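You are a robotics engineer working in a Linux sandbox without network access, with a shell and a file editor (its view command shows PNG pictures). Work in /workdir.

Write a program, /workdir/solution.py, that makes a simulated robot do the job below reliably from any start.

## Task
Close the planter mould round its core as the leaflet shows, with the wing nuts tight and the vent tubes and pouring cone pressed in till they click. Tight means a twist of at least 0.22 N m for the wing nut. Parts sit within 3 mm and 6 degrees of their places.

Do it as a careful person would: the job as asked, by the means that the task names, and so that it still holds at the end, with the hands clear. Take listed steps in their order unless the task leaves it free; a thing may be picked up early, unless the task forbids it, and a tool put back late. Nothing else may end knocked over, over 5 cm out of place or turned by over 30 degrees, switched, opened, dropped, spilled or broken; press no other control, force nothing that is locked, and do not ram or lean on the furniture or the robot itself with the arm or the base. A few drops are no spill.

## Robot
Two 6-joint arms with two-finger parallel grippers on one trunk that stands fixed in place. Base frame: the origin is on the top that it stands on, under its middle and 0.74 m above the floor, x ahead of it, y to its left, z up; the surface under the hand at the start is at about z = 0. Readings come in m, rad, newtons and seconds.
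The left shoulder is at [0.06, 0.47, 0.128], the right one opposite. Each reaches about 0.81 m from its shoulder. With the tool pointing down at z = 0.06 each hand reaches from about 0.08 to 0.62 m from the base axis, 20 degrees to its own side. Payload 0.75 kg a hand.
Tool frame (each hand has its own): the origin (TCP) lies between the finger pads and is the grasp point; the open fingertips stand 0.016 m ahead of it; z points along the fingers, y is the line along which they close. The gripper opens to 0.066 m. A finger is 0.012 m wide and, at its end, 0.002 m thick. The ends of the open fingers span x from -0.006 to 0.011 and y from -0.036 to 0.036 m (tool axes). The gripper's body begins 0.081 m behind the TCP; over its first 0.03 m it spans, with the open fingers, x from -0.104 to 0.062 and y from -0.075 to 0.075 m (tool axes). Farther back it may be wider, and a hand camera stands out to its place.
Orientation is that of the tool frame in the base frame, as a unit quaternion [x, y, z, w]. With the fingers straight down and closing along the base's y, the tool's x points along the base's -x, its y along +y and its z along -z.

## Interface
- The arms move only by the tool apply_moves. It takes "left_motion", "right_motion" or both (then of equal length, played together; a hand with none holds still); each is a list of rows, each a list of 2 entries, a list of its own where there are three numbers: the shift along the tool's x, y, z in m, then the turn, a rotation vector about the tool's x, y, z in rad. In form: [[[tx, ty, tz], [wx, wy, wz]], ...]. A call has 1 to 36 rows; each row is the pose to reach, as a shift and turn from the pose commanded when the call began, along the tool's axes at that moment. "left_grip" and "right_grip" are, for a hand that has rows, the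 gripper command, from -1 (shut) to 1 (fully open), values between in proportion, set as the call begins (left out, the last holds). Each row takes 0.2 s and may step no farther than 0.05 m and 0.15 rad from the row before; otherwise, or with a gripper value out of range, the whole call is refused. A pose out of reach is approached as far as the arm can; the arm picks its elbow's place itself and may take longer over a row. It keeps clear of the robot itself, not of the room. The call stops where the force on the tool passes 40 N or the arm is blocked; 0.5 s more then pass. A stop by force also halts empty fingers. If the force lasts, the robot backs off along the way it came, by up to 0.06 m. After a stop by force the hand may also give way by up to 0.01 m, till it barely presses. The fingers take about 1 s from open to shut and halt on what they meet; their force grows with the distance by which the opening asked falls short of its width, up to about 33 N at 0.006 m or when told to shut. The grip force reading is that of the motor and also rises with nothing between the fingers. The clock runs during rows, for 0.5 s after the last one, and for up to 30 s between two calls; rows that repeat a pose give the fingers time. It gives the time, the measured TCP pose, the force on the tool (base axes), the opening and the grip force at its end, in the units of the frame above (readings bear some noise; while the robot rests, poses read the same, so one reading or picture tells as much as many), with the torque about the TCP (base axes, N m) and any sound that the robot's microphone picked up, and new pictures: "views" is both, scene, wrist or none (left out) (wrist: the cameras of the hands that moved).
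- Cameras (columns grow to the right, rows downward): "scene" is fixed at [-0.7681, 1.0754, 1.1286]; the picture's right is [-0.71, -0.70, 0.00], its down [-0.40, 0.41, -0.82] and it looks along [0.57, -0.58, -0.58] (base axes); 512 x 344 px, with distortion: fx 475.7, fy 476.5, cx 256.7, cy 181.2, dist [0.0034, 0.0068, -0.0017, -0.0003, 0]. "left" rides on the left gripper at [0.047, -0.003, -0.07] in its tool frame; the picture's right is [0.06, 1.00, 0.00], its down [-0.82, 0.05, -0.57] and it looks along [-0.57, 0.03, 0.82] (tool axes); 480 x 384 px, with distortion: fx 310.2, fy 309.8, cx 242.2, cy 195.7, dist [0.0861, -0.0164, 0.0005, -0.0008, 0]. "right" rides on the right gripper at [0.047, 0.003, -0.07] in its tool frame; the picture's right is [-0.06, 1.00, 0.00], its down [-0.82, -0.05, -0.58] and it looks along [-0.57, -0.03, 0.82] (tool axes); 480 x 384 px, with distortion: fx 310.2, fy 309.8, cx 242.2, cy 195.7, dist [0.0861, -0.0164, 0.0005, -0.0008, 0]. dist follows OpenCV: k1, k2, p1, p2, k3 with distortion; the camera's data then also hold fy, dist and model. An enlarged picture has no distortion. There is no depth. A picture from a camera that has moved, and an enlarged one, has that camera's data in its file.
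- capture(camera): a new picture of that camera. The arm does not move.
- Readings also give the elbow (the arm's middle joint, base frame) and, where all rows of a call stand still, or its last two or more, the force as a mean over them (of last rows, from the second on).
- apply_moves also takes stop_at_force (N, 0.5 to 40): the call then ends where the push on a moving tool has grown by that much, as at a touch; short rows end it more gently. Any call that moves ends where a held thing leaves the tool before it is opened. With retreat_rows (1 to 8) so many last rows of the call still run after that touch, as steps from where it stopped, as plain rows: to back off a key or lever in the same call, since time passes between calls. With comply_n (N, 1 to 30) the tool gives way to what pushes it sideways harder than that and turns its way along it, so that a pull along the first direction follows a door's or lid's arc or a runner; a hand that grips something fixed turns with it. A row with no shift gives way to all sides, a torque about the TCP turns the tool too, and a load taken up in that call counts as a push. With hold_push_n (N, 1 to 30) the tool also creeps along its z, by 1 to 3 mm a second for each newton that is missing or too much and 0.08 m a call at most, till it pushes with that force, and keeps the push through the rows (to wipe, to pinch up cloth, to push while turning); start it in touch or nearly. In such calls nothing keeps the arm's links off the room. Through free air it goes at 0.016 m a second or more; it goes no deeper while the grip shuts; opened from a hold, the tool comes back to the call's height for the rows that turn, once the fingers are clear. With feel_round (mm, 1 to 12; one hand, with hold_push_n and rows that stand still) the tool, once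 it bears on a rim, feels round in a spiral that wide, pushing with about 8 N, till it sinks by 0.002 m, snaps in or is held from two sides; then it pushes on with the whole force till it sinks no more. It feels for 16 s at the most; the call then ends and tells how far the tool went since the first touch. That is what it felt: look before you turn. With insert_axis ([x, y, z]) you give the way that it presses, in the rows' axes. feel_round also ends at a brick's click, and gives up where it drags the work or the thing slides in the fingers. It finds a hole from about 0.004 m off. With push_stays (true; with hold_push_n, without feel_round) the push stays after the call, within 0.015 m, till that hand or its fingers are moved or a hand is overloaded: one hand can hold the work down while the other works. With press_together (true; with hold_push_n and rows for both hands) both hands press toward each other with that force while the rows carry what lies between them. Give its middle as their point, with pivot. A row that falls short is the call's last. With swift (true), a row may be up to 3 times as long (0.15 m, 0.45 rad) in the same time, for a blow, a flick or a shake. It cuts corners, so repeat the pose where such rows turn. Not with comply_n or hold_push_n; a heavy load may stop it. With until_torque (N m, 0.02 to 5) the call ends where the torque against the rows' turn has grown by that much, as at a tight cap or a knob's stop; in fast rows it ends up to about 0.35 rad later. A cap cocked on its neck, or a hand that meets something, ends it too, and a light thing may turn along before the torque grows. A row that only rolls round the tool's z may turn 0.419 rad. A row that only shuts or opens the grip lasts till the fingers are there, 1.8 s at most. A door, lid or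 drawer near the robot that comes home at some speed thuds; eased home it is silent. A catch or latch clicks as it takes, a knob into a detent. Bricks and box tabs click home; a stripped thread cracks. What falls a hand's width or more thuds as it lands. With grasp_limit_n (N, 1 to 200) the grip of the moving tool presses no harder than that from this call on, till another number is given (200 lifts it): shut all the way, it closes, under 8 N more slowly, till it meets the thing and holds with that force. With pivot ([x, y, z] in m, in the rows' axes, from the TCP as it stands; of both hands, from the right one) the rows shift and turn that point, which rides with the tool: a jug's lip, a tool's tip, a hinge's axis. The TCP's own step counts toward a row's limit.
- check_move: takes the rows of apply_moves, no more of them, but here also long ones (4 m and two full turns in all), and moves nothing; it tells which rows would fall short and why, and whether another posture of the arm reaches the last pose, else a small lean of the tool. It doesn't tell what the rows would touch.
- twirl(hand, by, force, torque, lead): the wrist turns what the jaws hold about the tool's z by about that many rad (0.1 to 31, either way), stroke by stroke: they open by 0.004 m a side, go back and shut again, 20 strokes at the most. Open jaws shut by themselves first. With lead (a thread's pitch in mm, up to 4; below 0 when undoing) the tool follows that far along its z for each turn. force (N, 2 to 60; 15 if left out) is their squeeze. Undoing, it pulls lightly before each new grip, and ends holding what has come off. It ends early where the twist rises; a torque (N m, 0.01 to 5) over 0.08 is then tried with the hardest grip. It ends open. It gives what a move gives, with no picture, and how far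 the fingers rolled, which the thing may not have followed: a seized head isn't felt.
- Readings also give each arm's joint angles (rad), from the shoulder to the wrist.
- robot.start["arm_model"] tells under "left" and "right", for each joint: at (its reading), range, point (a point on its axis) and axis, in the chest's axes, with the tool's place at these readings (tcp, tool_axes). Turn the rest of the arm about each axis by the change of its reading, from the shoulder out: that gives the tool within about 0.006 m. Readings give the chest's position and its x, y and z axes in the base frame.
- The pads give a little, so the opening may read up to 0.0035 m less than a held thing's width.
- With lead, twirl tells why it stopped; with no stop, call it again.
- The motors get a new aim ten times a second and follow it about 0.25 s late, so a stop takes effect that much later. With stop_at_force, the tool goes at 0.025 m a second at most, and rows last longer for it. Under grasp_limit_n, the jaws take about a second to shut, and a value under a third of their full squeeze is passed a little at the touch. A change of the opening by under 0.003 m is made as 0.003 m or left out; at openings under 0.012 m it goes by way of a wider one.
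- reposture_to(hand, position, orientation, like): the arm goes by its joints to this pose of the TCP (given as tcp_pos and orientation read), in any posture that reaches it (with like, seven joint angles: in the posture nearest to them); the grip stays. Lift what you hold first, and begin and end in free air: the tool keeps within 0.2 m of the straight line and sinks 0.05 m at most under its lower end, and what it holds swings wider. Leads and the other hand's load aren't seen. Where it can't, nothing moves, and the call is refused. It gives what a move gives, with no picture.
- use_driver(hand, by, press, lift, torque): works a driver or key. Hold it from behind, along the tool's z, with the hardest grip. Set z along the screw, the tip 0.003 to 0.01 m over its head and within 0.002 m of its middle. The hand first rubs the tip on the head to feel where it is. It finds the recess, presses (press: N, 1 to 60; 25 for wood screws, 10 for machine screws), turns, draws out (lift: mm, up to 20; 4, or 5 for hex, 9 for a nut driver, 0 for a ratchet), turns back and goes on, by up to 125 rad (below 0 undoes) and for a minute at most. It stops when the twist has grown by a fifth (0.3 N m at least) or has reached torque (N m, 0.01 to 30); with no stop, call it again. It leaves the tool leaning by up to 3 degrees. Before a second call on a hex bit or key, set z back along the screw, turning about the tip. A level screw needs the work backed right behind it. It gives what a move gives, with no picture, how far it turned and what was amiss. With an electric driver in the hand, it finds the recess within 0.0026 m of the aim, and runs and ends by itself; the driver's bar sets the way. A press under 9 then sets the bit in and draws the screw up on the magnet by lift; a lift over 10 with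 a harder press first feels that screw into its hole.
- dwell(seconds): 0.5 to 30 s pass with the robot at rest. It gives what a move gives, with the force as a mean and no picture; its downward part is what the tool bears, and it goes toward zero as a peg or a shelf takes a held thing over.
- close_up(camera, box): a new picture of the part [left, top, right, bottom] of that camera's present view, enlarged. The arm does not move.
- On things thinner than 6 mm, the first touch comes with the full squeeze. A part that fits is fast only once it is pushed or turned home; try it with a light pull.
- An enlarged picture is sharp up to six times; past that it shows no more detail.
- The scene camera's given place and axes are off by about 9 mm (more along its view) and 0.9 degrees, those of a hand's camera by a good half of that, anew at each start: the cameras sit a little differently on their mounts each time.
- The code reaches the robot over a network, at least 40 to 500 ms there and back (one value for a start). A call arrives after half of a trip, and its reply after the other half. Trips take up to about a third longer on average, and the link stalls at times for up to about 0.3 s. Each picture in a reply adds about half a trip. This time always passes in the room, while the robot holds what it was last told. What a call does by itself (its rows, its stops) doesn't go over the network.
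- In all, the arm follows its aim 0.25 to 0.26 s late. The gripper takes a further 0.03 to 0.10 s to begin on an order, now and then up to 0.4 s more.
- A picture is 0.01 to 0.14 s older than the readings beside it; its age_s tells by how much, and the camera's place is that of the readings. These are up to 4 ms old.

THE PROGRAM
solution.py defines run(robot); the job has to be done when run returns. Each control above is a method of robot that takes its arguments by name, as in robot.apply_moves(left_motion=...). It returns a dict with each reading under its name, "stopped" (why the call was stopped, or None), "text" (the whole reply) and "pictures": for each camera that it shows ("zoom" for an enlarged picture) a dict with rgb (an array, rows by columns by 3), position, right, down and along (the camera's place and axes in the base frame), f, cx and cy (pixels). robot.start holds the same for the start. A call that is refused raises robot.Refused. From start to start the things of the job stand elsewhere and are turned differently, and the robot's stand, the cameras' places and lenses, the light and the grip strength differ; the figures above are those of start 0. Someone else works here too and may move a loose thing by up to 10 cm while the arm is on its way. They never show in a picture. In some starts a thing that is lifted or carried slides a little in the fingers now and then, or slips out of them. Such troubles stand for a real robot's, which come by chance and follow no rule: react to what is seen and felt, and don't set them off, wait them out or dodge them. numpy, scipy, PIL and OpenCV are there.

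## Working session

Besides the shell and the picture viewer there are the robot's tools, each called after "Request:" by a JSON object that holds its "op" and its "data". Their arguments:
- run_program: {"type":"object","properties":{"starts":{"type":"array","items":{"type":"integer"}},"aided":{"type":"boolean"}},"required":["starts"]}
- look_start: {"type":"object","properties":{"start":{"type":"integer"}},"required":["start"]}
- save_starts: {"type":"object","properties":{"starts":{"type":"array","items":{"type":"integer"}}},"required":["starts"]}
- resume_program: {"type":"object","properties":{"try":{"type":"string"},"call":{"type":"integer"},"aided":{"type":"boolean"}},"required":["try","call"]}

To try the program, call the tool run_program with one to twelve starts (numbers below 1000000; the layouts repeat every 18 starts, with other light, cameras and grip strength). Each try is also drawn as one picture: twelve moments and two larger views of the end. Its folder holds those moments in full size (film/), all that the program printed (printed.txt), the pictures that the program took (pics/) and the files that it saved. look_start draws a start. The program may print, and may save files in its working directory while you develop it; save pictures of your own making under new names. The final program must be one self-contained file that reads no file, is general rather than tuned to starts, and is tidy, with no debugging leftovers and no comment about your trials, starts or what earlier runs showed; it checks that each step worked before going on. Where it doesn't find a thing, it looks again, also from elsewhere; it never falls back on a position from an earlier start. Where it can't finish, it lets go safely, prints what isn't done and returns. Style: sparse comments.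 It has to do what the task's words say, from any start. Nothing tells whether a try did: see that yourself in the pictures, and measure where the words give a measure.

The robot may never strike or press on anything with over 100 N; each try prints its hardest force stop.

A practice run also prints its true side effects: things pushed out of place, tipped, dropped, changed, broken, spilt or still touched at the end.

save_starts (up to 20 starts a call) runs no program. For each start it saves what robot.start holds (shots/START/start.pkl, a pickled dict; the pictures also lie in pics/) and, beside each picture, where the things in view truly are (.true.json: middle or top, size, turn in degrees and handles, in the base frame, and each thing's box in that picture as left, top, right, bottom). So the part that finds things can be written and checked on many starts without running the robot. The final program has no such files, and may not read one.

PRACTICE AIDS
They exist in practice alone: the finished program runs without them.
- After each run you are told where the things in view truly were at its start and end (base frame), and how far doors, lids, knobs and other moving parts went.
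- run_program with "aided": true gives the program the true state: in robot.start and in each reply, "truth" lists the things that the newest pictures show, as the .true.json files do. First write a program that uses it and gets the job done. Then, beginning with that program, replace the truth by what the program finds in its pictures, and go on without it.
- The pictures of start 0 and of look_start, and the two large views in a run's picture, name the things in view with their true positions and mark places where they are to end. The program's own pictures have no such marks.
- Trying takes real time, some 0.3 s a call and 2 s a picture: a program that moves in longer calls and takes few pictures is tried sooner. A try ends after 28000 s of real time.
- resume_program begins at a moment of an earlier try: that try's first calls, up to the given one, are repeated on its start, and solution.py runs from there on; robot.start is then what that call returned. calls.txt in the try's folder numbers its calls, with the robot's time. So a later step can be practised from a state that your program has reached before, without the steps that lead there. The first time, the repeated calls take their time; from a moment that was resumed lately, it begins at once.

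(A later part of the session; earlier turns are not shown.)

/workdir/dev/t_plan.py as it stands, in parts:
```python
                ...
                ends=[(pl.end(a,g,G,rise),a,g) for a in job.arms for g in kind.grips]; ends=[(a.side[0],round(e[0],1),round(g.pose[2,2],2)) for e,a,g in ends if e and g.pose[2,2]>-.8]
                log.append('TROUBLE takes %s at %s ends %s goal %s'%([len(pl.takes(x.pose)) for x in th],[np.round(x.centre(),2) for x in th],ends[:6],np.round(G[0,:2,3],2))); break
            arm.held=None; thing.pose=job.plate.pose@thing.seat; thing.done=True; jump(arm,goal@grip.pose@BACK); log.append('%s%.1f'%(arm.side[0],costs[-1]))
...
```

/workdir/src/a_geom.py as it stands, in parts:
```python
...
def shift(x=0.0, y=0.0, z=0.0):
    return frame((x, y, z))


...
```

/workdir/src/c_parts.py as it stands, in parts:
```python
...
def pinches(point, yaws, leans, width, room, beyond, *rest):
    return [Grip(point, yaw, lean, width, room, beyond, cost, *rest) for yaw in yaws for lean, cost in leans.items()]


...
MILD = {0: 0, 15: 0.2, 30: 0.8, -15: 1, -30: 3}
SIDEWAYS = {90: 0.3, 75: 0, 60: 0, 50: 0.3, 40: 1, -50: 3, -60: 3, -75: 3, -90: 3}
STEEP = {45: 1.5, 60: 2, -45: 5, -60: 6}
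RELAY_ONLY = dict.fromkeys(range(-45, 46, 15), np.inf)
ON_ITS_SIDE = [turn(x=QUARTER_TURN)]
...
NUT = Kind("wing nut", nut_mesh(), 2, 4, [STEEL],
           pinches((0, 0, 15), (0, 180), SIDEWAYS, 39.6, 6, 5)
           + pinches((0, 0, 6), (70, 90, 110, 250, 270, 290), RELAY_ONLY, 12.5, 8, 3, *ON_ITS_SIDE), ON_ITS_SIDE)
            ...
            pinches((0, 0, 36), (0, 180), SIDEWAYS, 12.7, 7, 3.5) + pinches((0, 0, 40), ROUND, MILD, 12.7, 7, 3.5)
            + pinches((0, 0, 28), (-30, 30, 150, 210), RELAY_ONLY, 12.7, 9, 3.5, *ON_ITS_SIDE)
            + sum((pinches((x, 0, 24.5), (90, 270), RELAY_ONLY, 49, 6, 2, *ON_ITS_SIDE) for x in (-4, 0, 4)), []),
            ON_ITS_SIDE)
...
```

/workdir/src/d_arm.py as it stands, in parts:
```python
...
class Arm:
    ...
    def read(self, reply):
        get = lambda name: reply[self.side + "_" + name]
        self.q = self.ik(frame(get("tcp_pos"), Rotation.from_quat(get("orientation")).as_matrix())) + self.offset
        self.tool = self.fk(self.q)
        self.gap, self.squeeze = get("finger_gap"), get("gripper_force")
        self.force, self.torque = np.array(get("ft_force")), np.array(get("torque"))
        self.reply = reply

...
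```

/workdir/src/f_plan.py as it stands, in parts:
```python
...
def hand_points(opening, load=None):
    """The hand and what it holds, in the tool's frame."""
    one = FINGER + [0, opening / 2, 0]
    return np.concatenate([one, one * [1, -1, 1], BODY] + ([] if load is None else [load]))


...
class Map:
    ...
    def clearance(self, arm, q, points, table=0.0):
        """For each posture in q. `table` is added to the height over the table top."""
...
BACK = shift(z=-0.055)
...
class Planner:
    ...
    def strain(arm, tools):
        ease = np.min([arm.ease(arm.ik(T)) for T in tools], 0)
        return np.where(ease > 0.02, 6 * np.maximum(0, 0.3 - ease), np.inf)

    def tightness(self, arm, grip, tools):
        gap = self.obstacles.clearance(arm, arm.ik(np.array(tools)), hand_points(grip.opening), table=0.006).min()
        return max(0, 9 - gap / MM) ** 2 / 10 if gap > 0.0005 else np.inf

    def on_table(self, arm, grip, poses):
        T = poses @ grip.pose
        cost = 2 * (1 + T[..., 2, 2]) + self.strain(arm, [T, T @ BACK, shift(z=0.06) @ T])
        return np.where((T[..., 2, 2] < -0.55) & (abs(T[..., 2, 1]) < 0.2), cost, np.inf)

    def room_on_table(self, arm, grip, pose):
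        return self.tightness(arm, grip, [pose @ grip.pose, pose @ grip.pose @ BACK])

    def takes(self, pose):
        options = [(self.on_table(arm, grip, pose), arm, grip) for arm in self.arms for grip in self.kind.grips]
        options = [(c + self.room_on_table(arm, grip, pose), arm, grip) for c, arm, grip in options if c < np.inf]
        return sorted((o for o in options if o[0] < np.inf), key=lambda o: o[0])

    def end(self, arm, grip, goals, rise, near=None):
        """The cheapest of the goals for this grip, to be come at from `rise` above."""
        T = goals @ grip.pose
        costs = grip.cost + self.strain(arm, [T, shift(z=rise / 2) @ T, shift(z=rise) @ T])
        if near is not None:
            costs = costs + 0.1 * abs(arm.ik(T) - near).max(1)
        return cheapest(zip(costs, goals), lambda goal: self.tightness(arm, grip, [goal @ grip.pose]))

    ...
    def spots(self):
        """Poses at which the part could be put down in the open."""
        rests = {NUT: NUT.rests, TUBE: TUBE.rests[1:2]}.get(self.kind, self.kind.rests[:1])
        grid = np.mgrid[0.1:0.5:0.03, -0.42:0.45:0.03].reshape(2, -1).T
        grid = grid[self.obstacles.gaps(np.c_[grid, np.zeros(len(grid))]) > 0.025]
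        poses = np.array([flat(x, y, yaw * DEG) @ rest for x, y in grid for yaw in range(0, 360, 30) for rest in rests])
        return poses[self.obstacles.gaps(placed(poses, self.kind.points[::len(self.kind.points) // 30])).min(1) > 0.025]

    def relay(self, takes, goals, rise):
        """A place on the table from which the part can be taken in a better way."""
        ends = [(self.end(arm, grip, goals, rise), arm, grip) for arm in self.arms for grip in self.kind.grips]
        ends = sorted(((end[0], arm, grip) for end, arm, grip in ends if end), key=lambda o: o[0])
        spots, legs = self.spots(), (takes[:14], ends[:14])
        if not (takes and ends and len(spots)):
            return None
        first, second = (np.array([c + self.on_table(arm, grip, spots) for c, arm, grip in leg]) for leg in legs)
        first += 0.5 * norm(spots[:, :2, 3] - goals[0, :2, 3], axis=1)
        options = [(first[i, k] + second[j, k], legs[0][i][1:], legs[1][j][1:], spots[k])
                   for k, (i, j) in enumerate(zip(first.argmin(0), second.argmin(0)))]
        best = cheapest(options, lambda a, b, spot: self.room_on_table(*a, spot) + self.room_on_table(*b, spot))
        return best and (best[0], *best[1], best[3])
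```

```bash
cd /workdir/dev; (timeout 570 python3 t_plan.py 039_start4 039_start9 039_start13 039_start2 039_start5 039_start6 > /workdir/tmp/f1.txt 2>&1 &) ; timeout 570 python3 t_plan.py 039_start1 039_start8 039_start10 039_start15 039_start16 039_start17 038_start12 > /workdir/tmp/f2.txt 2>&1; sleep 1; cat /workdir/tmp/f1.txt /workdir/tmp/f2.txt | tr -s ' ' | cut -c1-520
```

```text
039_start4 |core l0.1 |quar l0.4 l1.6 GAP2 l [-1.4 0.4 1.3 0.2 1.2 2.5]->[-0.7 -0.1 1.9 0. 1.3 -0.5] l0.7 l1.7 |clip l0.2 l0.2 l0.4 l2.6 |lid r0.1 |wing r0.3 r2.2 r1.4 relayr l0.3 |vent r0.5 TROUBLE takes [32, 34, 2] at [array([0.47, 0.06, 0.01]), array([ 0.45, -0.12, 0.01]), array([ 0.46, -0.22, 0.01])] ends [('l', np.float64(1.3), np.float64(-0.0)), ('l', np.float64(0.2), np.float64(-0.26)), ('l', np.float64(0.0), np.float64(-0.5)), ('l', np.float64(0.3), np.float64(-0.64)), ('l', np.float64(1.0), np.float64(-0.7
039_start9 |core r0.3 |quar l0.4 l0.5 l0.6 l2.2 |clip l0.2 l0.2 l0.3 l0.4 |lid l0.5 |wing r0.5 r3.3 GAP-477 r [ 1.5 0.3 1.6 -0.5 0.4 -2.5]->[-0.2 -0.5 1.9 0. 1.5 0. ] r2.6 relayr l0.3 |vent r0.4 r1.5 r2.5 GAP-500 r [ 1.6 0.1 1.9 -1.4 0.5 -1.5]->[-0.2 -0.5 1.9 0. 1.5 0. ] r5.4 GAP-455 r [ 1.5 0.4 1.4 -0.8 0.8 1.1]->[-0.2 -0.5 1.9 0. 1.5 0. ] |pour r1.2 12s
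039_start13 |core l0.1 |quar l0.7 relayl r1.3 l1.8 l4.7 |clip l0.2 l0.3 l1.5 l1.7 |lid r1.0 |wing r0.3 r1.0 EASE-0.00 r1.1 r2.3 |vent r0.9 r3.1 relayr l0.4 TROUBLE takes [0] at [array([ 0.47, -0.26, 0.01])] ends [('l', np.float64(2.5), np.float64(-0.26)), ('l', np.float64(0.1), np.float64(-0.5)), ('l', np.float64(0.4), np.float64(-0.64)), ('l', np.float64(1.5), np.float64(-0.77)), ('l', np.float64(3.0), np.float64(-0.64)), ('l', np.float64(3.1), np.float64(-0.5))] goal [0.42 0.01] |pour r1.3 13s
039_start2 |core r0.3 |quar l0.5 l2.2 l1.5 relayl r0.9 |clip l0.3 l0.4 l1.0 l1.2 |lid r0.1 |wing r0.4 r2.3 r3.7 relayr r0.3 |vent r1.6 r3.8 GAP-576 r [ 1.6 1.2 0.2 -1.3 2. -1.6]->[-0.2 -0.5 1.9 0. 1.5 0. ] TROUBLE takes [45, 2] at [array([ 0.26, -0.46, 0.01]), array([0.5 , 0.03, 0.01])] ends [('l', np.float64(2.5), np.float64(-0.26)), ('l', np.float64(0.1), np.float64(-0.5)), ('l', np.float64(0.3), np.float64(-0.64)), ('l', np.float64(1.0), np.float64(-0.77)), ('l', np.float64(3.0), np.float64(-0.64)), ('l', np.flo
039_start5 |core l0.4 |quar l0.4 l0.5 l0.7 l0.7 |clip l0.2 l0.2 l0.3 l1.0 |lid l0.4 |wing r0.9 relayr l0.5 relayr l0.2 relayr r0.6 |vent r1.0 relayr l0.5 TROUBLE takes [8, 22] at [array([ 0.49, -0.02, 0.01]), array([ 0.45, -0.37, 0.01])] ends [('l', np.float64(2.9), np.float64(-0.0)), ('l', np.float64(0.9), np.float64(-0.26)), ('l', np.float64(0.0), np.float64(-0.5)), ('l', np.float64(0.3), np.float64(-0.64)), ('l', np.float64(1.0), np.float64(-0.77)), ('l', np.float64(3.0), np.float64(-0.64))] goal [0.29 0.09] |po
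039_start6 |core l0.3 |quar l0.4 l0.7 l0.6 l2.7 |clip l0.3 l0.3 l0.4 l1.0 |lid r0.4 |wing r0.3 r2.0 GAP-505 r [ 1.5 0.2 1.9 -1.4 0.4 -1.5]->[-0.2 -0.5 1.9 0. 1.5 0. ] r3.8 relayr r0.4 |vent r1.5 relayr l0.4 TROUBLE takes [15, 4] at [array([ 0.42, -0.05, 0.01]), array([ 0.53, -0.06, 0.01])] ends [('l', np.float64(1.3), np.float64(-0.0)), ('l', np.float64(0.9), np.float64(-0.26)), ('l', np.float64(0.0), np.float64(-0.5)), ('l', np.float64(0.3), np.float64(-0.64)), ('l', np.float64(1.0), np.float64(-0.77)), ('l', np.f
039_start1 |core l0.0 |quar l0.4 l0.6 l0.6 l0.8 |clip l0.2 l0.3 l0.5 l3.4 |lid r0.4 |wing r0.5 relayr l0.5 r1.1 relayr l0.3 |vent r0.6 r1.5 GAP-500 r [ 1.7 0. 2.1 -1.3 0.8 -1.3]->[ 1.3 0.6 0.8 -0. 1.8 0.4] r2.0 TROUBLE takes [61] at [array([ 0.32, -0.28, 0.01])] ends [('l', np.float64(3.5), np.float64(-0.0)), ('l', np.float64(1.0), np.float64(-0.26)), ('l', np.float64(0.0), np.float64(-0.5)), ('l', np.float64(0.3), np.float64(-0.64)), ('l', np.float64(1.0), np.float64(-0.77)), ('l', np.float64(3.0), np.float64(-0.6
039_start8 |core r1.2 |quar l0.4 l2.3 l1.3 l3.7 |clip l0.2 l0.3 l1.0 l1.1 |lid r0.4 |wing r0.3 r3.8 r0.7 relayr l0.2 |vent r4.9 TROUBLE takes [1, 0, 8] at [array([ 0.36, -0.12, 0.01]), array([ 0.16, -0. , 0.01]), array([ 0.4 , -0.13, 0.01])] ends [('l', np.float64(2.8), np.float64(-0.0)), ('l', np.float64(0.9), np.float64(-0.26)), ('l', np.float64(0.0), np.float64(-0.5)), ('l', np.float64(0.3), np.float64(-0.64)), ('l', np.float64(1.0), np.float64(-0.77)), ('l', np.float64(3.0), np.float64(-0.64))] goal [0.35 0.01]
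039_start10 |core l0.3 |quar l0.4 l0.4 l0.6 relayl l0.8 |clip l0.2 l0.2 l0.3 l0.5 |lid l0.7 |wing r0.4 GAP-549 r [ 1.7 0.3 2. -1.7 1.1 -0.9]->[-0.2 -0.5 1.9 0. 1.5 0. ] relayr l0.3 r2.1 r4.2 GAP-598 r [ 1.6 0.7 1. -1.1 1.2 1.5]->[-0.2 -0.5 1.9 0. 1.5 0. ] |vent r2.4 relayr l0.5 relayr l0.7 TROUBLE takes [2] at [array([ 0.5 , -0.01, 0.01])] ends [('l', np.float64(0.0), np.float64(-0.5)), ('l', np.float64(0.3), np.float64(-0.64)), ('l', np.float64(1.0), np.float64(-0.77)), ('l', np.float64(3.0), np.float64(-0.64)), (
039_start15 |core l0.3 |quar l0.4 l1.8 l0.8 relayl r1.8 |clip l0.2 l0.3 l1.2 l1.2 |lid r0.1 |wing l0.6 GAP-504 l [-1.8 0.1 2. 1.1 1.2 1.1]->[-1.2 0.2 1.4 0. 1.5 -0.1] r0.6 relayr r0.3 relayr l0.3 |vent r2.2 relayr l0.5 TROUBLE takes [7, 31] at [array([ 0.5 , -0.08, 0.01]), array([ 0.16, -0.33, 0.01])] ends [('l', np.float64(0.0), np.float64(-0.5)), ('l', np.float64(0.3), np.float64(-0.64)), ('l', np.float64(1.0), np.float64(-0.77)), ('l', np.float64(3.0), np.float64(-0.64)), ('l', np.float64(3.0), np.float64(-0.5))
039_start16 |core l0.1 |quar l0.4 l0.4 l1.8 l2.1 |clip l0.2 l0.2 l0.2 l0.2 |lid r0.5 |wing r1.5 relayr l0.5 GAP-504 l [-1.9 0.2 1.9 0.8 1.7 0.8]->[-1.2 -0.1 1.8 -0. 1.5 0.1] relayr l0.3 relayr r0.6 |vent r2.9 r2.8 GAP-539 r [ 1.6 0.2 2.1 -2.2 0.7 -0.7]->[-0.2 -0.5 1.9 0. 1.5 0. ] r3.9 TROUBLE takes [30] at [array([ 0.43, -0.29, 0.01])] ends [('l', np.float64(2.6), np.float64(-0.0)), ('l', np.float64(0.9), np.float64(-0.26)), ('l', np.float64(0.0), np.float64(-0.5)), ('l', np.float64(0.3), np.float64(-0.64)), ('l', 
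039_start17 |core r0.3 |quar l0.4 l0.7 l0.7 l1.4 |clip l0.2 l0.3 l0.4 l2.7 |lid r0.4 |wing r0.3 r2.9 GAP-490 r [ 1.5 0.2 1.8 -0.6 0.4 -2.4]->[-0.2 -0.5 1.9 0. 1.5 0. ] r1.2 r3.8 |vent r2.3 r2.4 relayr l0.4 TROUBLE takes [2] at [array([0.47, 0.06, 0.01])] ends [('l', np.float64(0.1), np.float64(-0.5)), ('l', np.float64(0.3), np.float64(-0.64)), ('l', np.float64(1.0), np.float64(-0.77)), ('l', np.float64(3.0), np.float64(-0.64)), ('l', np.float64(3.0), np.float64(-0.5)), ('l', np.float64(0.1), np.float64(-0.5))] goal
038_start12 |core l0.4 |quar l0.4 l0.5 l0.6 l0.9 |clip l0.2 l0.2 l0.4 l0.5 |lid r1.3 |wing r0.4 relayl l0.6 r2.8 relayr l0.3 GAP0 l [-2. 0.3 2. 1. 1.8 0.7]->[-1.3 -0.1 1.7 0. 1.5 -0.1] |vent r0.6 r3.5 relayr l0.9 relayr l1.0 |pour r1.9 13s
```

```bash
cd /workdir; python3 - <<'E'
def sub(f,a,b,n=1):
    s=open(f).read(); assert a in s,(f,a); open(f,'w').write(s.replace(a,b,n))
f='src/c_parts.py'
sub(f,"-50: 3, -60: 3, -75: 3, -90: 3}","-50: 8, -60: 8, -75: 8, -90: 8}")
sub(f,"pinches((0, 0, 15), (0, 180), SIDEWAYS, 39.6, 6, 5)","pinches((0, 0, 15), (0, 180), {**SIDEWAYS, **MILD}, 39.6, 6, 5)")
sub(f,"""            + pinches((0, 0, 28), (-30, 30, 150, 210), RELAY_ONLY, 12.7, 9, 3.5, *ON_ITS_SIDE)
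""","""            + sum((pinches((0, 0, z), range(-30, 330, 30), RELAY_ONLY, 12.7, 8, 3.5, *ON_ITS_SIDE) for z in (17, 39)), [])
""".replace("range(-30, 330, 30)","ASKEW"))
sub(f,"RELAY_ONLY = ","ASKEW = -30, 0, 30, 150, 180, 210\nRELAY_ONLY = ")
f='src/f_plan.py'
sub(f,"[T, shift(z=rise / 2) @ T, shift(z=rise) @ T])","[T, shift(z=rise / 2) @ T, shift(z=rise) @ T, T @ BACK])")
sub(f,"lambda goal: self.tightness(arm, grip, [goal @ grip.pose]))","lambda goal: self.room(arm, grip, goal))")
s=open(f).read().replace("room_on_table","room")
s=s.replace('''    def tightness(self, arm, grip, tools):
        gap = self.obstacles.clearance(arm, arm.ik(np.array(tools)), hand_points(grip.opening), table=0.006).min()
''','''    def room(self, arm, grip, pose):
        """A cost for how near the open hand comes to other things."""
        q = arm.ik(pose @ grip.pose @ np.array([np.eye(4), BACK]))
        gap = self.obstacles.clearance(arm, q, hand_points(grip.opening), table=0.006).min()
''').replace('''    def room(self, arm, grip, pose):
        return self.tightness(arm, grip, [pose @ grip.pose, pose @ grip.pose @ BACK])

''','')
s=s.replace('''        T = poses @ grip.pose
        cost = 2 * (1 + T[..., 2, 2]) + self.strain(arm, [T, T @ BACK, shift(z=0.06) @ T])
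        return np.where((T[..., 2, 2] < -0.55) & (abs(T[..., 2, 1]) < 0.2), cost, np.inf)
''','''        T = poses @ grip.pose
        cost = np.where((T[..., 2, 2] < -0.55) & (abs(T[..., 2, 1]) < 0.2), 2 * (1 + T[..., 2, 2]), np.inf)
        return cost + self.strain(arm, [T, T @ BACK, shift(z=0.06) @ T]) if cost.min() < np.inf else cost
''')
a=s.index("        ends = [(self.end(arm, grip, goals, rise), arm, grip)"); b=s.index("        first, second =")
s=s[:a]+'''        spots = self.spots()
        ends = [(self.end(arm, grip, goals, rise), arm, grip) for arm in self.arms for grip in self.kind.grips
                if len(spots) and grip.cost < np.inf and self.on_table(arm, grip, spots[::37]).min() < np.inf]
        ends = sorted(((end[0], arm, grip) for end, arm, grip in ends if end), key=lambda o: o[0])
        if not (takes and ends):
            return None
        legs = takes[:24], ends[:24]
'''+s[b:]
open(f,'w').write(s)
s=open('src/j_carry.py').read().replace("room_on_table","room"); open('src/j_carry.py','w').write(s)
sub('dev/t_plan.py',"ends[:6]","len(ends)")
E
cd dev; (timeout 570 python3 t_plan.py 039_start4 039_start9 039_start13 039_start2 039_start5 039_start6 > /workdir/tmp/f1.txt 2>&1 &) ; timeout 570 python3 t_plan.py 039_start1 039_start8 039_start10 039_start15 039_start16 039_start17 038_start12 > /workdir/tmp/f2.txt 2>&1; sleep 1; cat /workdir/tmp/f1.txt /workdir/tmp/f2.txt | tr -s ' ' | sed 's/|core.*|wing/|wing/' | cut -c1-420
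```

```text
039_start4 |wing r0.4 r2.2 r1.4 relayr l0.3 |vent r0.5 relayr r1.1 relayl l1.1 relayr r1.5 |pour(-1) 11s
039_start9 |wing r0.5 relayr l0.4 r0.6 relayr l0.3 |vent r0.4 r1.5 relayr l0.9 relayr l1.0 |pour r1.2 12s
039_start13 |wing r0.3 r1.0 EASE-0.00 r1.1 r2.3 |vent r0.9 r3.1 relayr l0.4 TROUBLE takes [0] at [array([ 0.47, -0.26, 0.01])] ends 22 goal [0.42 0.01] |pour r1.3 11s
039_start2 |wing r0.4 r2.3 relayr r0.3 relayr r0.4 |vent r1.6 relayr l0.4 relayr r1.0 relayl l1.2 |pour r0.5 14s
039_start5 |wing r0.9 relayr l0.5 relayr l0.2 relayr r0.6 |vent r1.0 relayr l0.6 relayr r1.1 relayl l1.0 |pour r1.2 14s
039_start6 |wing r0.3 r3.3 r4.1 relayr l0.4 |vent r1.5 relayr l0.5 relayr r1.0 relayr l0.9 |pour r0.5 12s
039_start1 |wing r0.5 relayr l0.5 r1.9 relayr l0.3 |vent r0.6 r1.5 r3.5 relayr l2.4 |pour r0.5 11s
039_start8 |wing r0.3 relayr l0.5 r1.0 relayr l0.2 |vent relayr l0.4 relayr r0.5 relayr l0.9 TROUBLE takes [0] at [array([ 0.16, -0. , 0.01])] ends 24 goal [0.27 0.01] |pour r0.8 14s
039_start10 |wing r0.5 relayr l0.5 r2.1 relayr l0.3 |vent r3.9 relayr l0.6 relayr l0.9 relayr l0.9 |pour r1.3 14s
039_start15 |wing l0.6 r0.6 relayr r0.3 relayr l0.3 |vent r2.6 relayr r1.1 relayr l0.8 relayr r1.9 |pour r0.3 13s
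039_start16 |wing r1.5 relayr l0.5 relayr l0.3 relayr r0.6 |vent r2.9 relayr l0.5 relayr l0.9 relayr l1.0 |pour r1.1 14s
039_start17 |wing r0.3 r3.3 r1.2 relayr l0.3 |vent r2.3 r2.4 relayr l0.9 relayl l1.1 |pour r1.1 12s
038_start12 |wing r0.4 relayl l0.6 r2.8 relayr l0.3 |vent r0.6 r3.5 relayr l0.9 relayr l1.0 |pour r1.9 12s
```

```bash
cd /workdir; ls; wc -l src/*.py dev/*.py; cat solution.py
```

```text
ck
dev
pics
runs
shots
solution.py
src
src_old
start0
tmp
   192 src/a_geom.py
   172 src/b_vision.py
   167 src/c_parts.py
   224 src/d_arm.py
   106 src/e_fit.py
   185 src/f_plan.py
   133 src/g_find.py
   157 src/h_hands.py
   138 src/i_start.py
   175 src/j_carry.py
   279 src/k_build.py
    56 dev/base.py
    14 dev/dbg.py
    78 dev/eng.py
   134 dev/ex.py
    20 dev/fit_base.py
    50 dev/fit_finger.py
    13 dev/fit_lid.py
    15 dev/fit_parts.py
    15 dev/fit_plate.py
     9 dev/fit_plate2.py
     9 dev/full.py
    44 dev/kin0.py
   130 dev/lab.py
    16 dev/leaf.py
    15 dev/mont.py
    21 dev/servo0.py
    17 dev/servo1.py
    23 dev/servo2.py
    14 dev/servo3.py
     9 dev/servo4.py
    12 dev/servo5.py
    38 dev/servo6.py
    26 dev/servo7.py
    17 dev/servo8.py
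    31 dev/servo9.py
    82 dev/shapes.py
     5 dev/show7.py
    25 dev/show8.py
     8 dev/t_blk.py
    15 dev/t_cover.py
    39 dev/t_find.py
    13 dev/t_fing.py
    16 dev/t_fing2.py
    20 dev/t_fing3.py
    13 dev/t_flip.py
    44 dev/t_plan.py
     9 dev/t_rep.py
    11 dev/t_scene.py
    22 dev/t_show.py
    12 dev/t_side.py
    22 dev/t_take.py
    31 dev/test_cal.py
  3141 total
import sys; sys.path.insert(0,'/workdir/dev')
from lab import *
@guarded
def run(robot,box):
    job=Job(Rob(robot)); box.append(job)
    try:
        job.get_ready(); job.build()
    except Trouble as t: say('GAVE UP',t)
    job.finish(); say('left',[(k.name,job.undone(k)) for k in SEATS if job.undone(k)])
```

```bash
cd /workdir; cat src/j_carry.py src/k_build.py
```

```text
# ---------------------------------------------------------------- picking and carrying

class Porter(Bench):
    def seated(self, kind=None):
        return [t for t in self.things if t.seat is not None and kind in (None, t.kind)]

    def see_mould(self, shot, part):
        """The plate's pose as this picture has it; `part` may hide some of the mould and is not counted to it."""
        plate, mesh = self.plate, PLATE.mesh
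        for thing in self.seated():
            if thing is not part:
                mesh = mesh + thing.kind.mesh.moved(thing.seat)
        for error in (2.5 * MM, 8 * MM):
            spread = np.array([0.6, 0.6, 0.4, 0.12, 0.12, 0.15]) * error / MM
            fit = Fit(mesh, plate.pose, [shot], frame(plate.centre()), spread, error, [(part.kind.mesh, part.pose)], 300)
            self.note("mould", fit, shot)
            if fit.seen < 60:
                return plate.pose
            if fit.support > 0.35:
                break
        else:
            raise Trouble("the mould was not where it had been")
        change = untwist(inv(plate.pose) @ fit.pose) * [1, 1, 0, 0, 0, 1]
        plate.pose = plate.pose @ twist(change * (0.3 if error < 3 * MM else 1))
        for thing in self.seated():
            if thing is not part:
                thing.pose = plate.pose @ thing.seat
        return fit.pose

    def examine(self, arm, thing):
        """Looks at a part on the mould and returns the plate's pose in the same picture."""
        shot, before = self.shoot(arm, thing.points(), 0.035), inv(self.plate.pose) @ thing.pose
        plate = self.see_mould(shot, thing)
        guess = plate @ before
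        around = [(m, plate @ inv(self.plate.pose) @ T) for m, T in self.around(thing)]
        tilt = 1 if thing.kind in (CORE, QUARTER, LID) else 4
        fits = [Fit(thing.kind.mesh, guess, [shot], guess, k * np.array([1, 1, 2.5, tilt, tilt, 5]), k * 2 * MM, around)
                for k in (1, 3)]
        fit = max(fits, key=lambda f: f.support + 0.05 * (f is fits[0]))
        self.note("examine", thing, fits, shot, plate)
        if fit.support < 0.3:
            self.miss(thing)
        thing.pose = fit.pose
        return plate

    def locate(self, arm, thing):
        """Looks closely at a part that is about to be taken, and at what stands next to it."""
        if thing.points()[:, 2].min() > 0.015:
            self.examine(arm, thing)
            return
        kind, shot, centre, around = thing.kind, self.shoot(arm), thing.centre()[:2], self.around(thing)
        search = Search([shot], centre - 0.025, centre + 0.025)
        fits = search.find(kind, 1, around, 1) + [search.fit(kind, thing.pose, shot, around, error, 120)
                                                  for error in (3 * MM, 8 * MM)]
        best = max(fits, key=lambda f: f.support * f.seen ** 0.2)
        self.note("locate", thing, fits, best, shot)
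        if best.support < ENOUGH - 0.05:
            self.miss(thing)
        thing.pose = nearest_turn(search.fit(kind, best.pose, shot, around, 1.5 * MM, 240).pose, thing.pose, kind.order)
        for other in self.things:
            if other.seat is None and other not in (thing, self.plate):
                if norm(other.points() - thing.centre(), axis=1).min() < 0.07:
                    fit = search.fit(other.kind, other.pose, shot, self.around(other), 6 * MM, 120)
                    if fit.support > 0.55 and fit.seen > 50:
                        other.pose = fit.pose

    def grasp(self, thing, arm, grip):
        """False if the thing turns out to lie otherwise than the grip was chosen for."""
        before = thing.pose
        self.travel(arm, before @ grip.pose @ BACK, grip.opening)
        self.locate(arm, thing)
        planner, T = Planner(self.arms, thing.kind, self.map([thing])), thing.pose @ grip.pose
        if (norm(untwist(inv(before @ grip.pose) @ T) / np.repeat([0.025, 0.25], 3)) > 1
                or planner.on_table(arm, grip, thing.pose) + planner.room(arm, grip, thing.pose) == np.inf):
            return False
        above = T @ shift(z=-0.035)
        arm.follow(np.r_[line(arm, arm.tool, above), line(arm, above, T)], step=0.015)
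        if norm(arm.error(T)[:3]) > 0.007:
            raise Trouble("the fingers did not get round a %s" % thing.kind.name)
        arm.settle(T, grip.point, 1.5 * MM, 2 * MM, 1.5 * DEG, 3)
        arm.grasp = arm.hold = inv(grip.pose @ twist(untwist(inv(T) @ arm.tool) * [1, 0, 1, 0, 1, 0]))
        self.note("at", U(inv(T) @ arm.tool))
        arm.set_fingers(0)
        self.note("gap", arm.gap, arm.squeeze)
        if not -0.0045 < arm.gap - grip.width < 0.002:
            arm.set_fingers(grip.opening)
            raise Trouble("the fingers did not close on a %s" % thing.kind.name)
        arm.held, arm.grip = thing, grip
        return True

    def in_hand(self, arm, shot):
        """Updates how the part sits in the fingers. It is trusted to sit as it was taken unless it shows otherwise."""
        thing, tool = arm.held, shot.tool()
        firm, slid = (Fit(thing.kind.mesh, tool @ arm.grasp, [shot], tool, spread, error, self.around(thing))
                      for spread, error in (((1, 0.6, 1, 1, 1.5, 1), 2 * MM), ((6, 1, 6, 3, 12, 3), 6 * MM)))
        self.note("held", arm, firm, slid, shot)
        if slid.support > firm.support + 0.1:
            arm.grasp, firm = inv(tool) @ slid.pose, slid
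        arm.hold, thing.pose = inv(tool) @ firm.pose, firm.pose

    def let_go(self, arm, pose):
        thing, arm.held = arm.held, None
        thing.pose = pose
        arm.set_fingers(arm.grip.opening)
        self.straight(arm, arm.tool @ BACK)

    def set_down(self, arm, pose):
        self.travel(arm, shift(z=0.015) @ pose @ inv(arm.hold))
        if arm.grip.cost < np.inf:
            self.in_hand(arm, self.shoot(arm, apply(arm.tool @ arm.hold, arm.held.kind.points), 0.02))
        T = pose @ inv(arm.hold)
        self.straight(arm, shift(z=0.004) @ T, 0.008)
        self.straight(arm, shift(z=-0.002) @ T, 0.004, touching=True)
        self.let_go(arm, pose)

    def plan(self, kind, goals, rise, may_relay):
        """The part to take next, the arm and grip for it, and the goal or else a spot on the table to bring it to."""
        options = []
        for thing in self.things:
            if thing.kind is kind and thing.seat is None:
                planner = Planner(self.arms, kind, self.map([thing]))
                takes = planner.takes(thing.pose)
                options.append((planner.direct(takes, thing.pose, goals, rise) or (np.inf,), thing, planner, takes))
        options.sort(key=lambda o: (o[0][0], o[3][0][0] if o[3] else np.inf))
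        self.note("plans", [round(o[0][0], 1) for o in options], [len(o[3]) for o in options])
        if not options:
            raise Trouble("a %s was not found" % kind.name)
        direct, thing, planner, takes = options[0]
        if direct[0] > (4 if may_relay else 12):
            relay = planner.relay(takes, goals, rise)
            self.note("relay", relay and (round(relay[0], 1), relay[1].side, U(relay[3])))
            if relay and relay[0] + 3 < direct[0]:
                return thing, relay[1], relay[2], None, relay[3]
        if direct[0] == np.inf:
            raise Trouble("no way was found to take a %s" % kind.name)
        return thing, direct[1], direct[2], direct[3], None

    def fetch(self, kind, seats, rise):
        """Picks up a part in a way that suits one of the seats; returns the arm and that seat."""
        relays = 0
        for _ in range(7):
            if self.missing(kind):
                self.look_for(kind)
            plate = self.plate.pose
            thing, arm, grip, goal, spot = self.plan(kind, plate @ np.array(seats), rise, relays < 2)
            self.note("take", kind.name, arm.side, np.round(thing.centre(), 3), np.round(grip.pose[:3, 2], 2), grip.cost)
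            if self.grasp(thing, arm, grip):
                self.straight(arm, shift(z=0.03 if thing.points()[:, 2].min() < 0.015 else rise) @ arm.tool)
                if spot is None:
                    return arm, inv(plate) @ goal
                self.set_down(arm, spot)
                relays += 1
        raise Trouble("a %s could not be picked up" % kind.name)

    def put_aside(self, arm):
        thing = arm.held
        planner = Planner(self.arms, thing.kind, self.map())
        spots = planner.spots()
        costs = planner.on_table(arm, arm.grip, spots) + norm(spots[:, :2, 3] - arm.tool[:2, 3], axis=1)
        best = cheapest(zip(costs, spots), lambda spot: planner.room(arm, arm.grip, spot))
        if not best:
            raise Trouble("there is no room to put a %s down" % thing.kind.name)
        self.set_down(arm, best[1])

    def recover(self):
        """Gets the hands up and empty."""
        for arm in self.arms:
            try:
                self.check_hold(arm)
                if self.map().clearance(arm, arm.q[None], self.outline(arm))[0] < 0.02:
                    self.straight(arm, shift(z=0.05) @ arm.tool if arm.held else arm.tool @ BACK)
                if arm.held:
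                    self.put_aside(arm)
            except Trouble as trouble:
                self.note("trouble in recover", trouble)
# ---------------------------------------------------------------- building the mould

LID_TOP = 0.116
TIGHT = 0.4         # N m over the twist that is read while the nut runs free


def seats(radius, z, first=0, yaws=(0,)):
    return [turn(z=(first + 90 * k) * DEG) @ shift(radius * MM, 0, z * MM) @ turn(z=yaw * DEG)
            for k in range(4) for yaw in yaws]


SEATS = {CORE: seats(0, 23.5, 0, (0, 30, 60)), QUARTER: seats(0, 18, 45), CLIP: seats(82.3, 18), LID: seats(0, 108.1),
         NUT: seats(94, 116, 45, ROUND), TUBE: seats(43, 108.93, 0, ROUND), CONE: seats(0, 122.6, 0, (0, 30, 60))}


class Job(Porter):
    def sight(self, arm, place):
        """Looks at the held part and at where it goes; returns the plate's pose in that picture."""
        thing = arm.held
        self.check_hold(arm)
        thing.pose = arm.tool @ arm.hold
        shot = self.shoot(arm, np.r_[thing.points(), apply(self.plate.pose @ place, thing.kind.points)], 0.03)
        self.in_hand(arm, shot)
        return self.see_mould(shot, thing)

    def line_up(self, arm, place, point=(0, 0, 0), level=0.7 * MM):
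        """Brings the held part to a place in the plate's frame, with the most care for one of its points."""
        for again in (False, True):
            plate = self.sight(arm, place)
            T, P = plate @ place @ inv(arm.hold), apply(arm.hold, point)
            error = arm.error(T, P)
            self.note("off", np.round(error[:3] / MM, 1), np.round(error[3:] / DEG, 1))
            if arm.ease(arm.ik(T)) < -0.03:
                raise Trouble("the %s sits too crookedly in the fingers" % arm.held.kind.name)
            if again and norm(error[:2]) < 1.3 * level and abs(error[2]) < 0.003:
                break
            if norm(error[:3]) > 0.004:
                self.straight(arm, T, 0.01)
            arm.settle(T, P, level, 2 * MM, 0.6 * DEG, 5)
        return plate

    def height(self, arm, pose):
        """How far the held part is above a pose."""
        self.check_hold(arm)
        self.note("height", np.round(-arm.error(pose @ inv(arm.hold))[:3] / MM, 1), arm.force)
        return (arm.tool @ arm.hold)[2, 3] - pose[2, 3]

    def sink(self, arm, start, end, step=0.005):
        arm.follow(line(arm, start @ inv(arm.hold), end @ inv(arm.hold)), step=step, touching=True)
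        return self.height(arm, end)

    def enter(self, arm, place, depth, point=(0, 0, 0), level=0.7 * MM, feel=None):
        """Lines the part up at a place and gets it down by `depth` at least, by feel if need be."""
        for attempt in range(4):
            plate = self.line_up(arm, place, point, level)
            end = plate @ place @ shift(z=-depth)
            if feel:
                arm.push(feel[0], feel_round=feel[1] + attempt)
                short = self.height(arm, end)
            else:
                short = self.sink(arm, plate @ place, end @ shift(z=-0.004)) - 0.004
                if short > 0 and attempt:
                    arm.push(8, feel_round=5)
                    short = self.height(arm, end)
            if short < 0:
                return plate
            self.straight(arm, shift(z=depth - short + 0.002) @ arm.tool, 0.01)
        raise Trouble("the %s did not go in" % arm.held.kind.name)

    def hover(self, arm, place):
        self.travel(arm, self.plate.pose @ place @ shift(z=0.01) @ inv(arm.hold))

    def over_pins(self, arm, seat):
        top = seat @ shift(z=0.022)
        self.hover(arm, top)
        plate = self.enter(arm, top, 0.012)
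        self.sink(arm, plate @ seat @ shift(z=0.006), plate @ seat @ shift(z=-0.003))

    def lower_quarter(self, arm, seat):
        top, foot = seat @ shift(0.002, 0, 0.095), (0.065, 0, 0)
        self.hover(arm, top)
        plate = self.enter(arm, top, 0.014, foot, 1 * MM)
        if self.sink(arm, plate @ top @ shift(z=-0.02), plate @ seat @ shift(0.001, 0, 0.02), 0.015) > 0.008:
            raise Trouble("a quarter stuck on its way down")
        self.enter(arm, seat @ shift(0.0005, 0, 0.017), 0.015, foot, 1 * MM)

    def lower_clip(self, arm, seat):
        top = seat @ shift(z=0.0933)
        self.hover(arm, top)
        self.enter(arm, top, 0.03, feel=(10, 4))

    def lower_nut(self, arm, seat):
        top = seat @ shift(z=0.014)
        self.hover(arm, top)
        plate = self.line_up(arm, top)
        self.sink(arm, plate @ top, plate @ seat @ shift(z=0.005), 0.003)

    def lower_tube(self, arm, seat):
        top = seat @ shift(z=0.0105)
        self.hover(arm, top)
        self.enter(arm, top, 0.006, feel=(5, 3))

    def lower_cone(self, arm, seat):
        top = seat @ shift(z=0.019)
        self.hover(arm, top)
        self.enter(arm, top, 0.008, feel=(8, 3))
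        self.press(arm, arm.held, (16, 20, 24))

    def check_seat(self, arm, thing):
        """Returns how far the part stands above its seat."""
        off = inv(self.examine(arm, thing) @ thing.seat) @ thing.pose
        middle = thing.kind.centre * [1, 1, 0]
        gap = apply(off, middle) - middle
        leeway = {NUT: 0.012, TUBE: 0.007, CONE: 0.012}.get(thing.kind)
        turned = angle(off[:3, 2], EZ) if leeway or thing.kind is CORE else norm(rotvec(off))
        if norm(gap[:2]) > 0.003 or gap[2] > (leeway or 0.003) or turned > (14 if leeway else 6) * DEG:
            thing.seat = None
            raise Trouble("a %s did not sit right" % thing.kind.name)
        return gap[2]

    def from_above(self, thing, height, opening):
        """The arm and its posture for the fingertips standing upright at a height over the part's seat."""
        tools = self.plate.pose @ thing.seat @ np.array([turn(z=yaw * DEG) @ shift(z=height + TIP) @ DOWN for yaw in ROUND])
        obstacles, options = self.map([thing]), []
        for arm in self.arms:
            q = arm.ik(tools)
            room = obstacles.clearance(arm, q, hand_points(opening))
            ease = np.minimum(arm.ease(q), arm.ease(arm.ik(tools @ BACK)))
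            options += zip(np.minimum(ease, 0.3) + 20 * np.minimum(room, 0.012) - 0.02 * abs(q[:, 5]), [arm] * len(q), q)
        return max(options, key=lambda o: o[0])[1:]

    def press(self, arm, thing, forces):
        for force in forces:
            if arm.snaps == self.snaps[arm]:
                arm.push(force, 5)
                self.note("pressed", force, np.round(arm.tool[:3, 3] / MM, 1), arm.force, arm.gap)

    def click(self, arm, thing):
        """Presses a tube or the cone home: first held between the fingers, then with their tips."""
        kind = thing.kind
        for attempt in range(3):
            if any(a.snaps > self.snaps[a] for a in self.arms):
                break
            pinch = kind is TUBE and not attempt
            height, opening = (0.0365, 0.027) if pinch else (0.053, 0.006) if kind is TUBE else (0.04, 0.016)
            arm, q = self.from_above(thing, height, opening)
            self.travel(arm, arm.fk(q) @ BACK, OPEN if not pinch else opening)
            self.check_seat(arm, thing)
            T = arm.fk(q) @ shift(-0.0025)
            T[:2, 3] += apply(thing.pose, height * EZ)[:2] - arm.fk(q)[:2, 3]
            self.straight(arm, T @ shift(z=-0.02), opening=opening)
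            self.straight(arm, T, 0.01)
            arm.settle(T, (0, 0, TIP), 1 * MM, 2 * MM, 1.5 * DEG, 4)
            if pinch:
                arm.set_fingers(0)
            self.press(arm, thing, (16, 20) if pinch else (20, 25, 30))
            arm.set_fingers(opening)
            self.straight(arm, arm.tool @ BACK)
            thing.pose = self.plate.pose @ thing.seat
        else:
            if self.check_seat(arm, thing) > 0.0008 and not any(a.snaps > self.snaps[a] for a in self.arms):
                raise Trouble("a %s did not click" % kind.name)
        self.check_seat(arm, thing)

    def strokes(self, arm, T):
        """Turns a wing nut with the fingers as a fork, half a turn at a time, until it is tight."""
        end, free = 1.8, []
        arm.way = np.zeros(6)
        arm.send([arm.aim(np.r_[arm.ik(T)[:5], arm.q[5]], arm.way)])
        for _ in range(17):
            if not arm.roll(end - arm.q[5], wait=4, opening=0.026, until_torque=0.3):
                break
            free.append(arm.torque[2])
            error = arm.error(T)[:3]
            arm.roll(-np.pi - 0.5, wait=2, nudge=0.5 * error * (abs(error) > 0.7 * MM), opening=0.05)
            self.note("stroke", free[-1], np.round(error / MM, 1))
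        else:
            return False
        for _ in range(10):
            self.note("twist", arm.torque[2], arm.q[5], arm.force)
            if arm.torque[2] > np.median(free or 0.15) + TIGHT:
                return True
            arm.roll(0.1)
        return False

    def tighten(self, arm, nut):
        arm, q = self.from_above(nut, 0.011, 0.05)
        place = inv(self.plate.pose) @ arm.fk(q)
        for _ in range(3):
            self.travel(arm, self.plate.pose @ place @ BACK, 0.05)
            self.check_seat(arm, nut)
            T = self.plate.pose @ place
            T[:2, 3] = nut.pose[:2, 3]
            q = arm.ik(T)
            q[5] = wrap(q[5] + heading(T[:, 1]) - heading(nut.pose[:, 0]) - 60 * DEG + 0.3, np.pi) - 0.3
            T = arm.fk(q)
            self.go(arm, arm.ik(T @ shift(z=-0.03)))
            self.straight(arm, T, 0.01)
            arm.settle(T, (0, 0, TIP), 1 * MM, 2 * MM, 1.5 * DEG, 4)
            tight = self.strokes(arm, T)
            wings = heading(arm.tool[:, 1]) - (28 if tight else 60) * DEG
            nut.pose = frame((self.plate.pose @ nut.seat)[:3, 3], rot(wings * EZ))
            arm.set_fingers(0.05)
            self.straight(arm, arm.tool @ BACK)
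            if self.check_seat(arm, nut) < 0.002 and tight:
                nut.seat = nut.seat @ turn(z=heading((inv(self.plate.pose @ nut.seat) @ nut.pose)[:, 0]))
                return
        raise Trouble("a wing nut did not get tight")

    def open_seats(self, kind):
        """The seats still to be filled; the second of four parts goes opposite the first."""
        taken = [apply(t.seat, kind.centre)[:2] for t in self.seated(kind)]
        spots = [(seat, apply(seat, kind.centre)[:2]) for seat in SEATS[kind]]
        if len(taken) == 1 and kind in (QUARTER, NUT):
            return [seat for seat, p in spots if norm(p + taken[0]) < 0.02]
        return [seat for seat, p in spots if all(norm(p - other) > 0.02 for other in taken)]

    def mount(self, kind, rise, lower, secure):
        """Brings one more part to its seat."""
        for _ in range(6):
            try:
                unfinished = [t for t in self.seated(kind) if not t.done]
                if unfinished:
                    thing = unfinished[0]
                    arm, q = self.from_above(thing, kind.size[2] + 0.04, OPEN)
                    self.travel(arm, arm.fk(q), OPEN)
                else:
                    lift = shift(z=0.025 if kind is CLIP else 0)
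                    arm, seat = self.fetch(kind, [s @ lift for s in self.open_seats(kind)], rise)
                    thing, seat = arm.held, seat @ inv(lift)
                    self.snaps = {a: a.snaps for a in self.arms}
                    lower(arm, seat)
                    thing.seat = seat
                    self.let_go(arm, self.plate.pose @ seat @ shift(z={NUT: 0.007, TUBE: 0.002}.get(kind, 0)))
                secure(arm, thing)
                thing.pose, thing.done = self.plate.pose @ thing.seat, True
                return
            except (Trouble, self.robot.Refused) as trouble:
                self.note("TROUBLE", trouble)
                reason = trouble
                self.recover()
        raise Trouble(reason)

    def build(self):
        for kind, rise, lower, secure in ((CORE, 0.04, self.over_pins, self.check_seat),
                                          (QUARTER, 0.12, self.lower_quarter, self.check_seat),
                                          (CLIP, 0.09, self.lower_clip, self.check_seat),
                                          (LID, 0.04, self.over_pins, self.check_seat),
                                          (NUT, 0.03, self.lower_nut, self.tighten),
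                                          (TUBE, 0.03, self.lower_tube, self.click),
                                          (CONE, 0.05, self.lower_cone, self.click)):
            for _ in range(self.undone(kind)):
                self.note("step", kind)
                self.mount(kind, rise, lower, secure)

    def undone(self, kind):
        return kind.count - sum(t.done for t in self.seated(kind))

    def finish(self):
        self.recover()
        for arm in self.arms:
            try:
                if arm.held:
                    self.let_go(arm, arm.tool @ arm.hold)
                self.park(arm)
            except (Trouble, self.robot.Refused) as trouble:
                print("Could not clear the hands: %s." % trouble)


def run(robot):
    job = Job(robot)
    try:
        job.get_ready()
        job.build()
    except (Trouble, robot.Refused) as trouble:
        print("Stopped: %s." % trouble)
    job.finish()
    left = ["%d x %s" % (job.undone(kind), kind.name) for kind in SEATS if job.undone(kind)]
    print("Not done: %s." % ", ".join(left) if left else "The mould is closed.")
```

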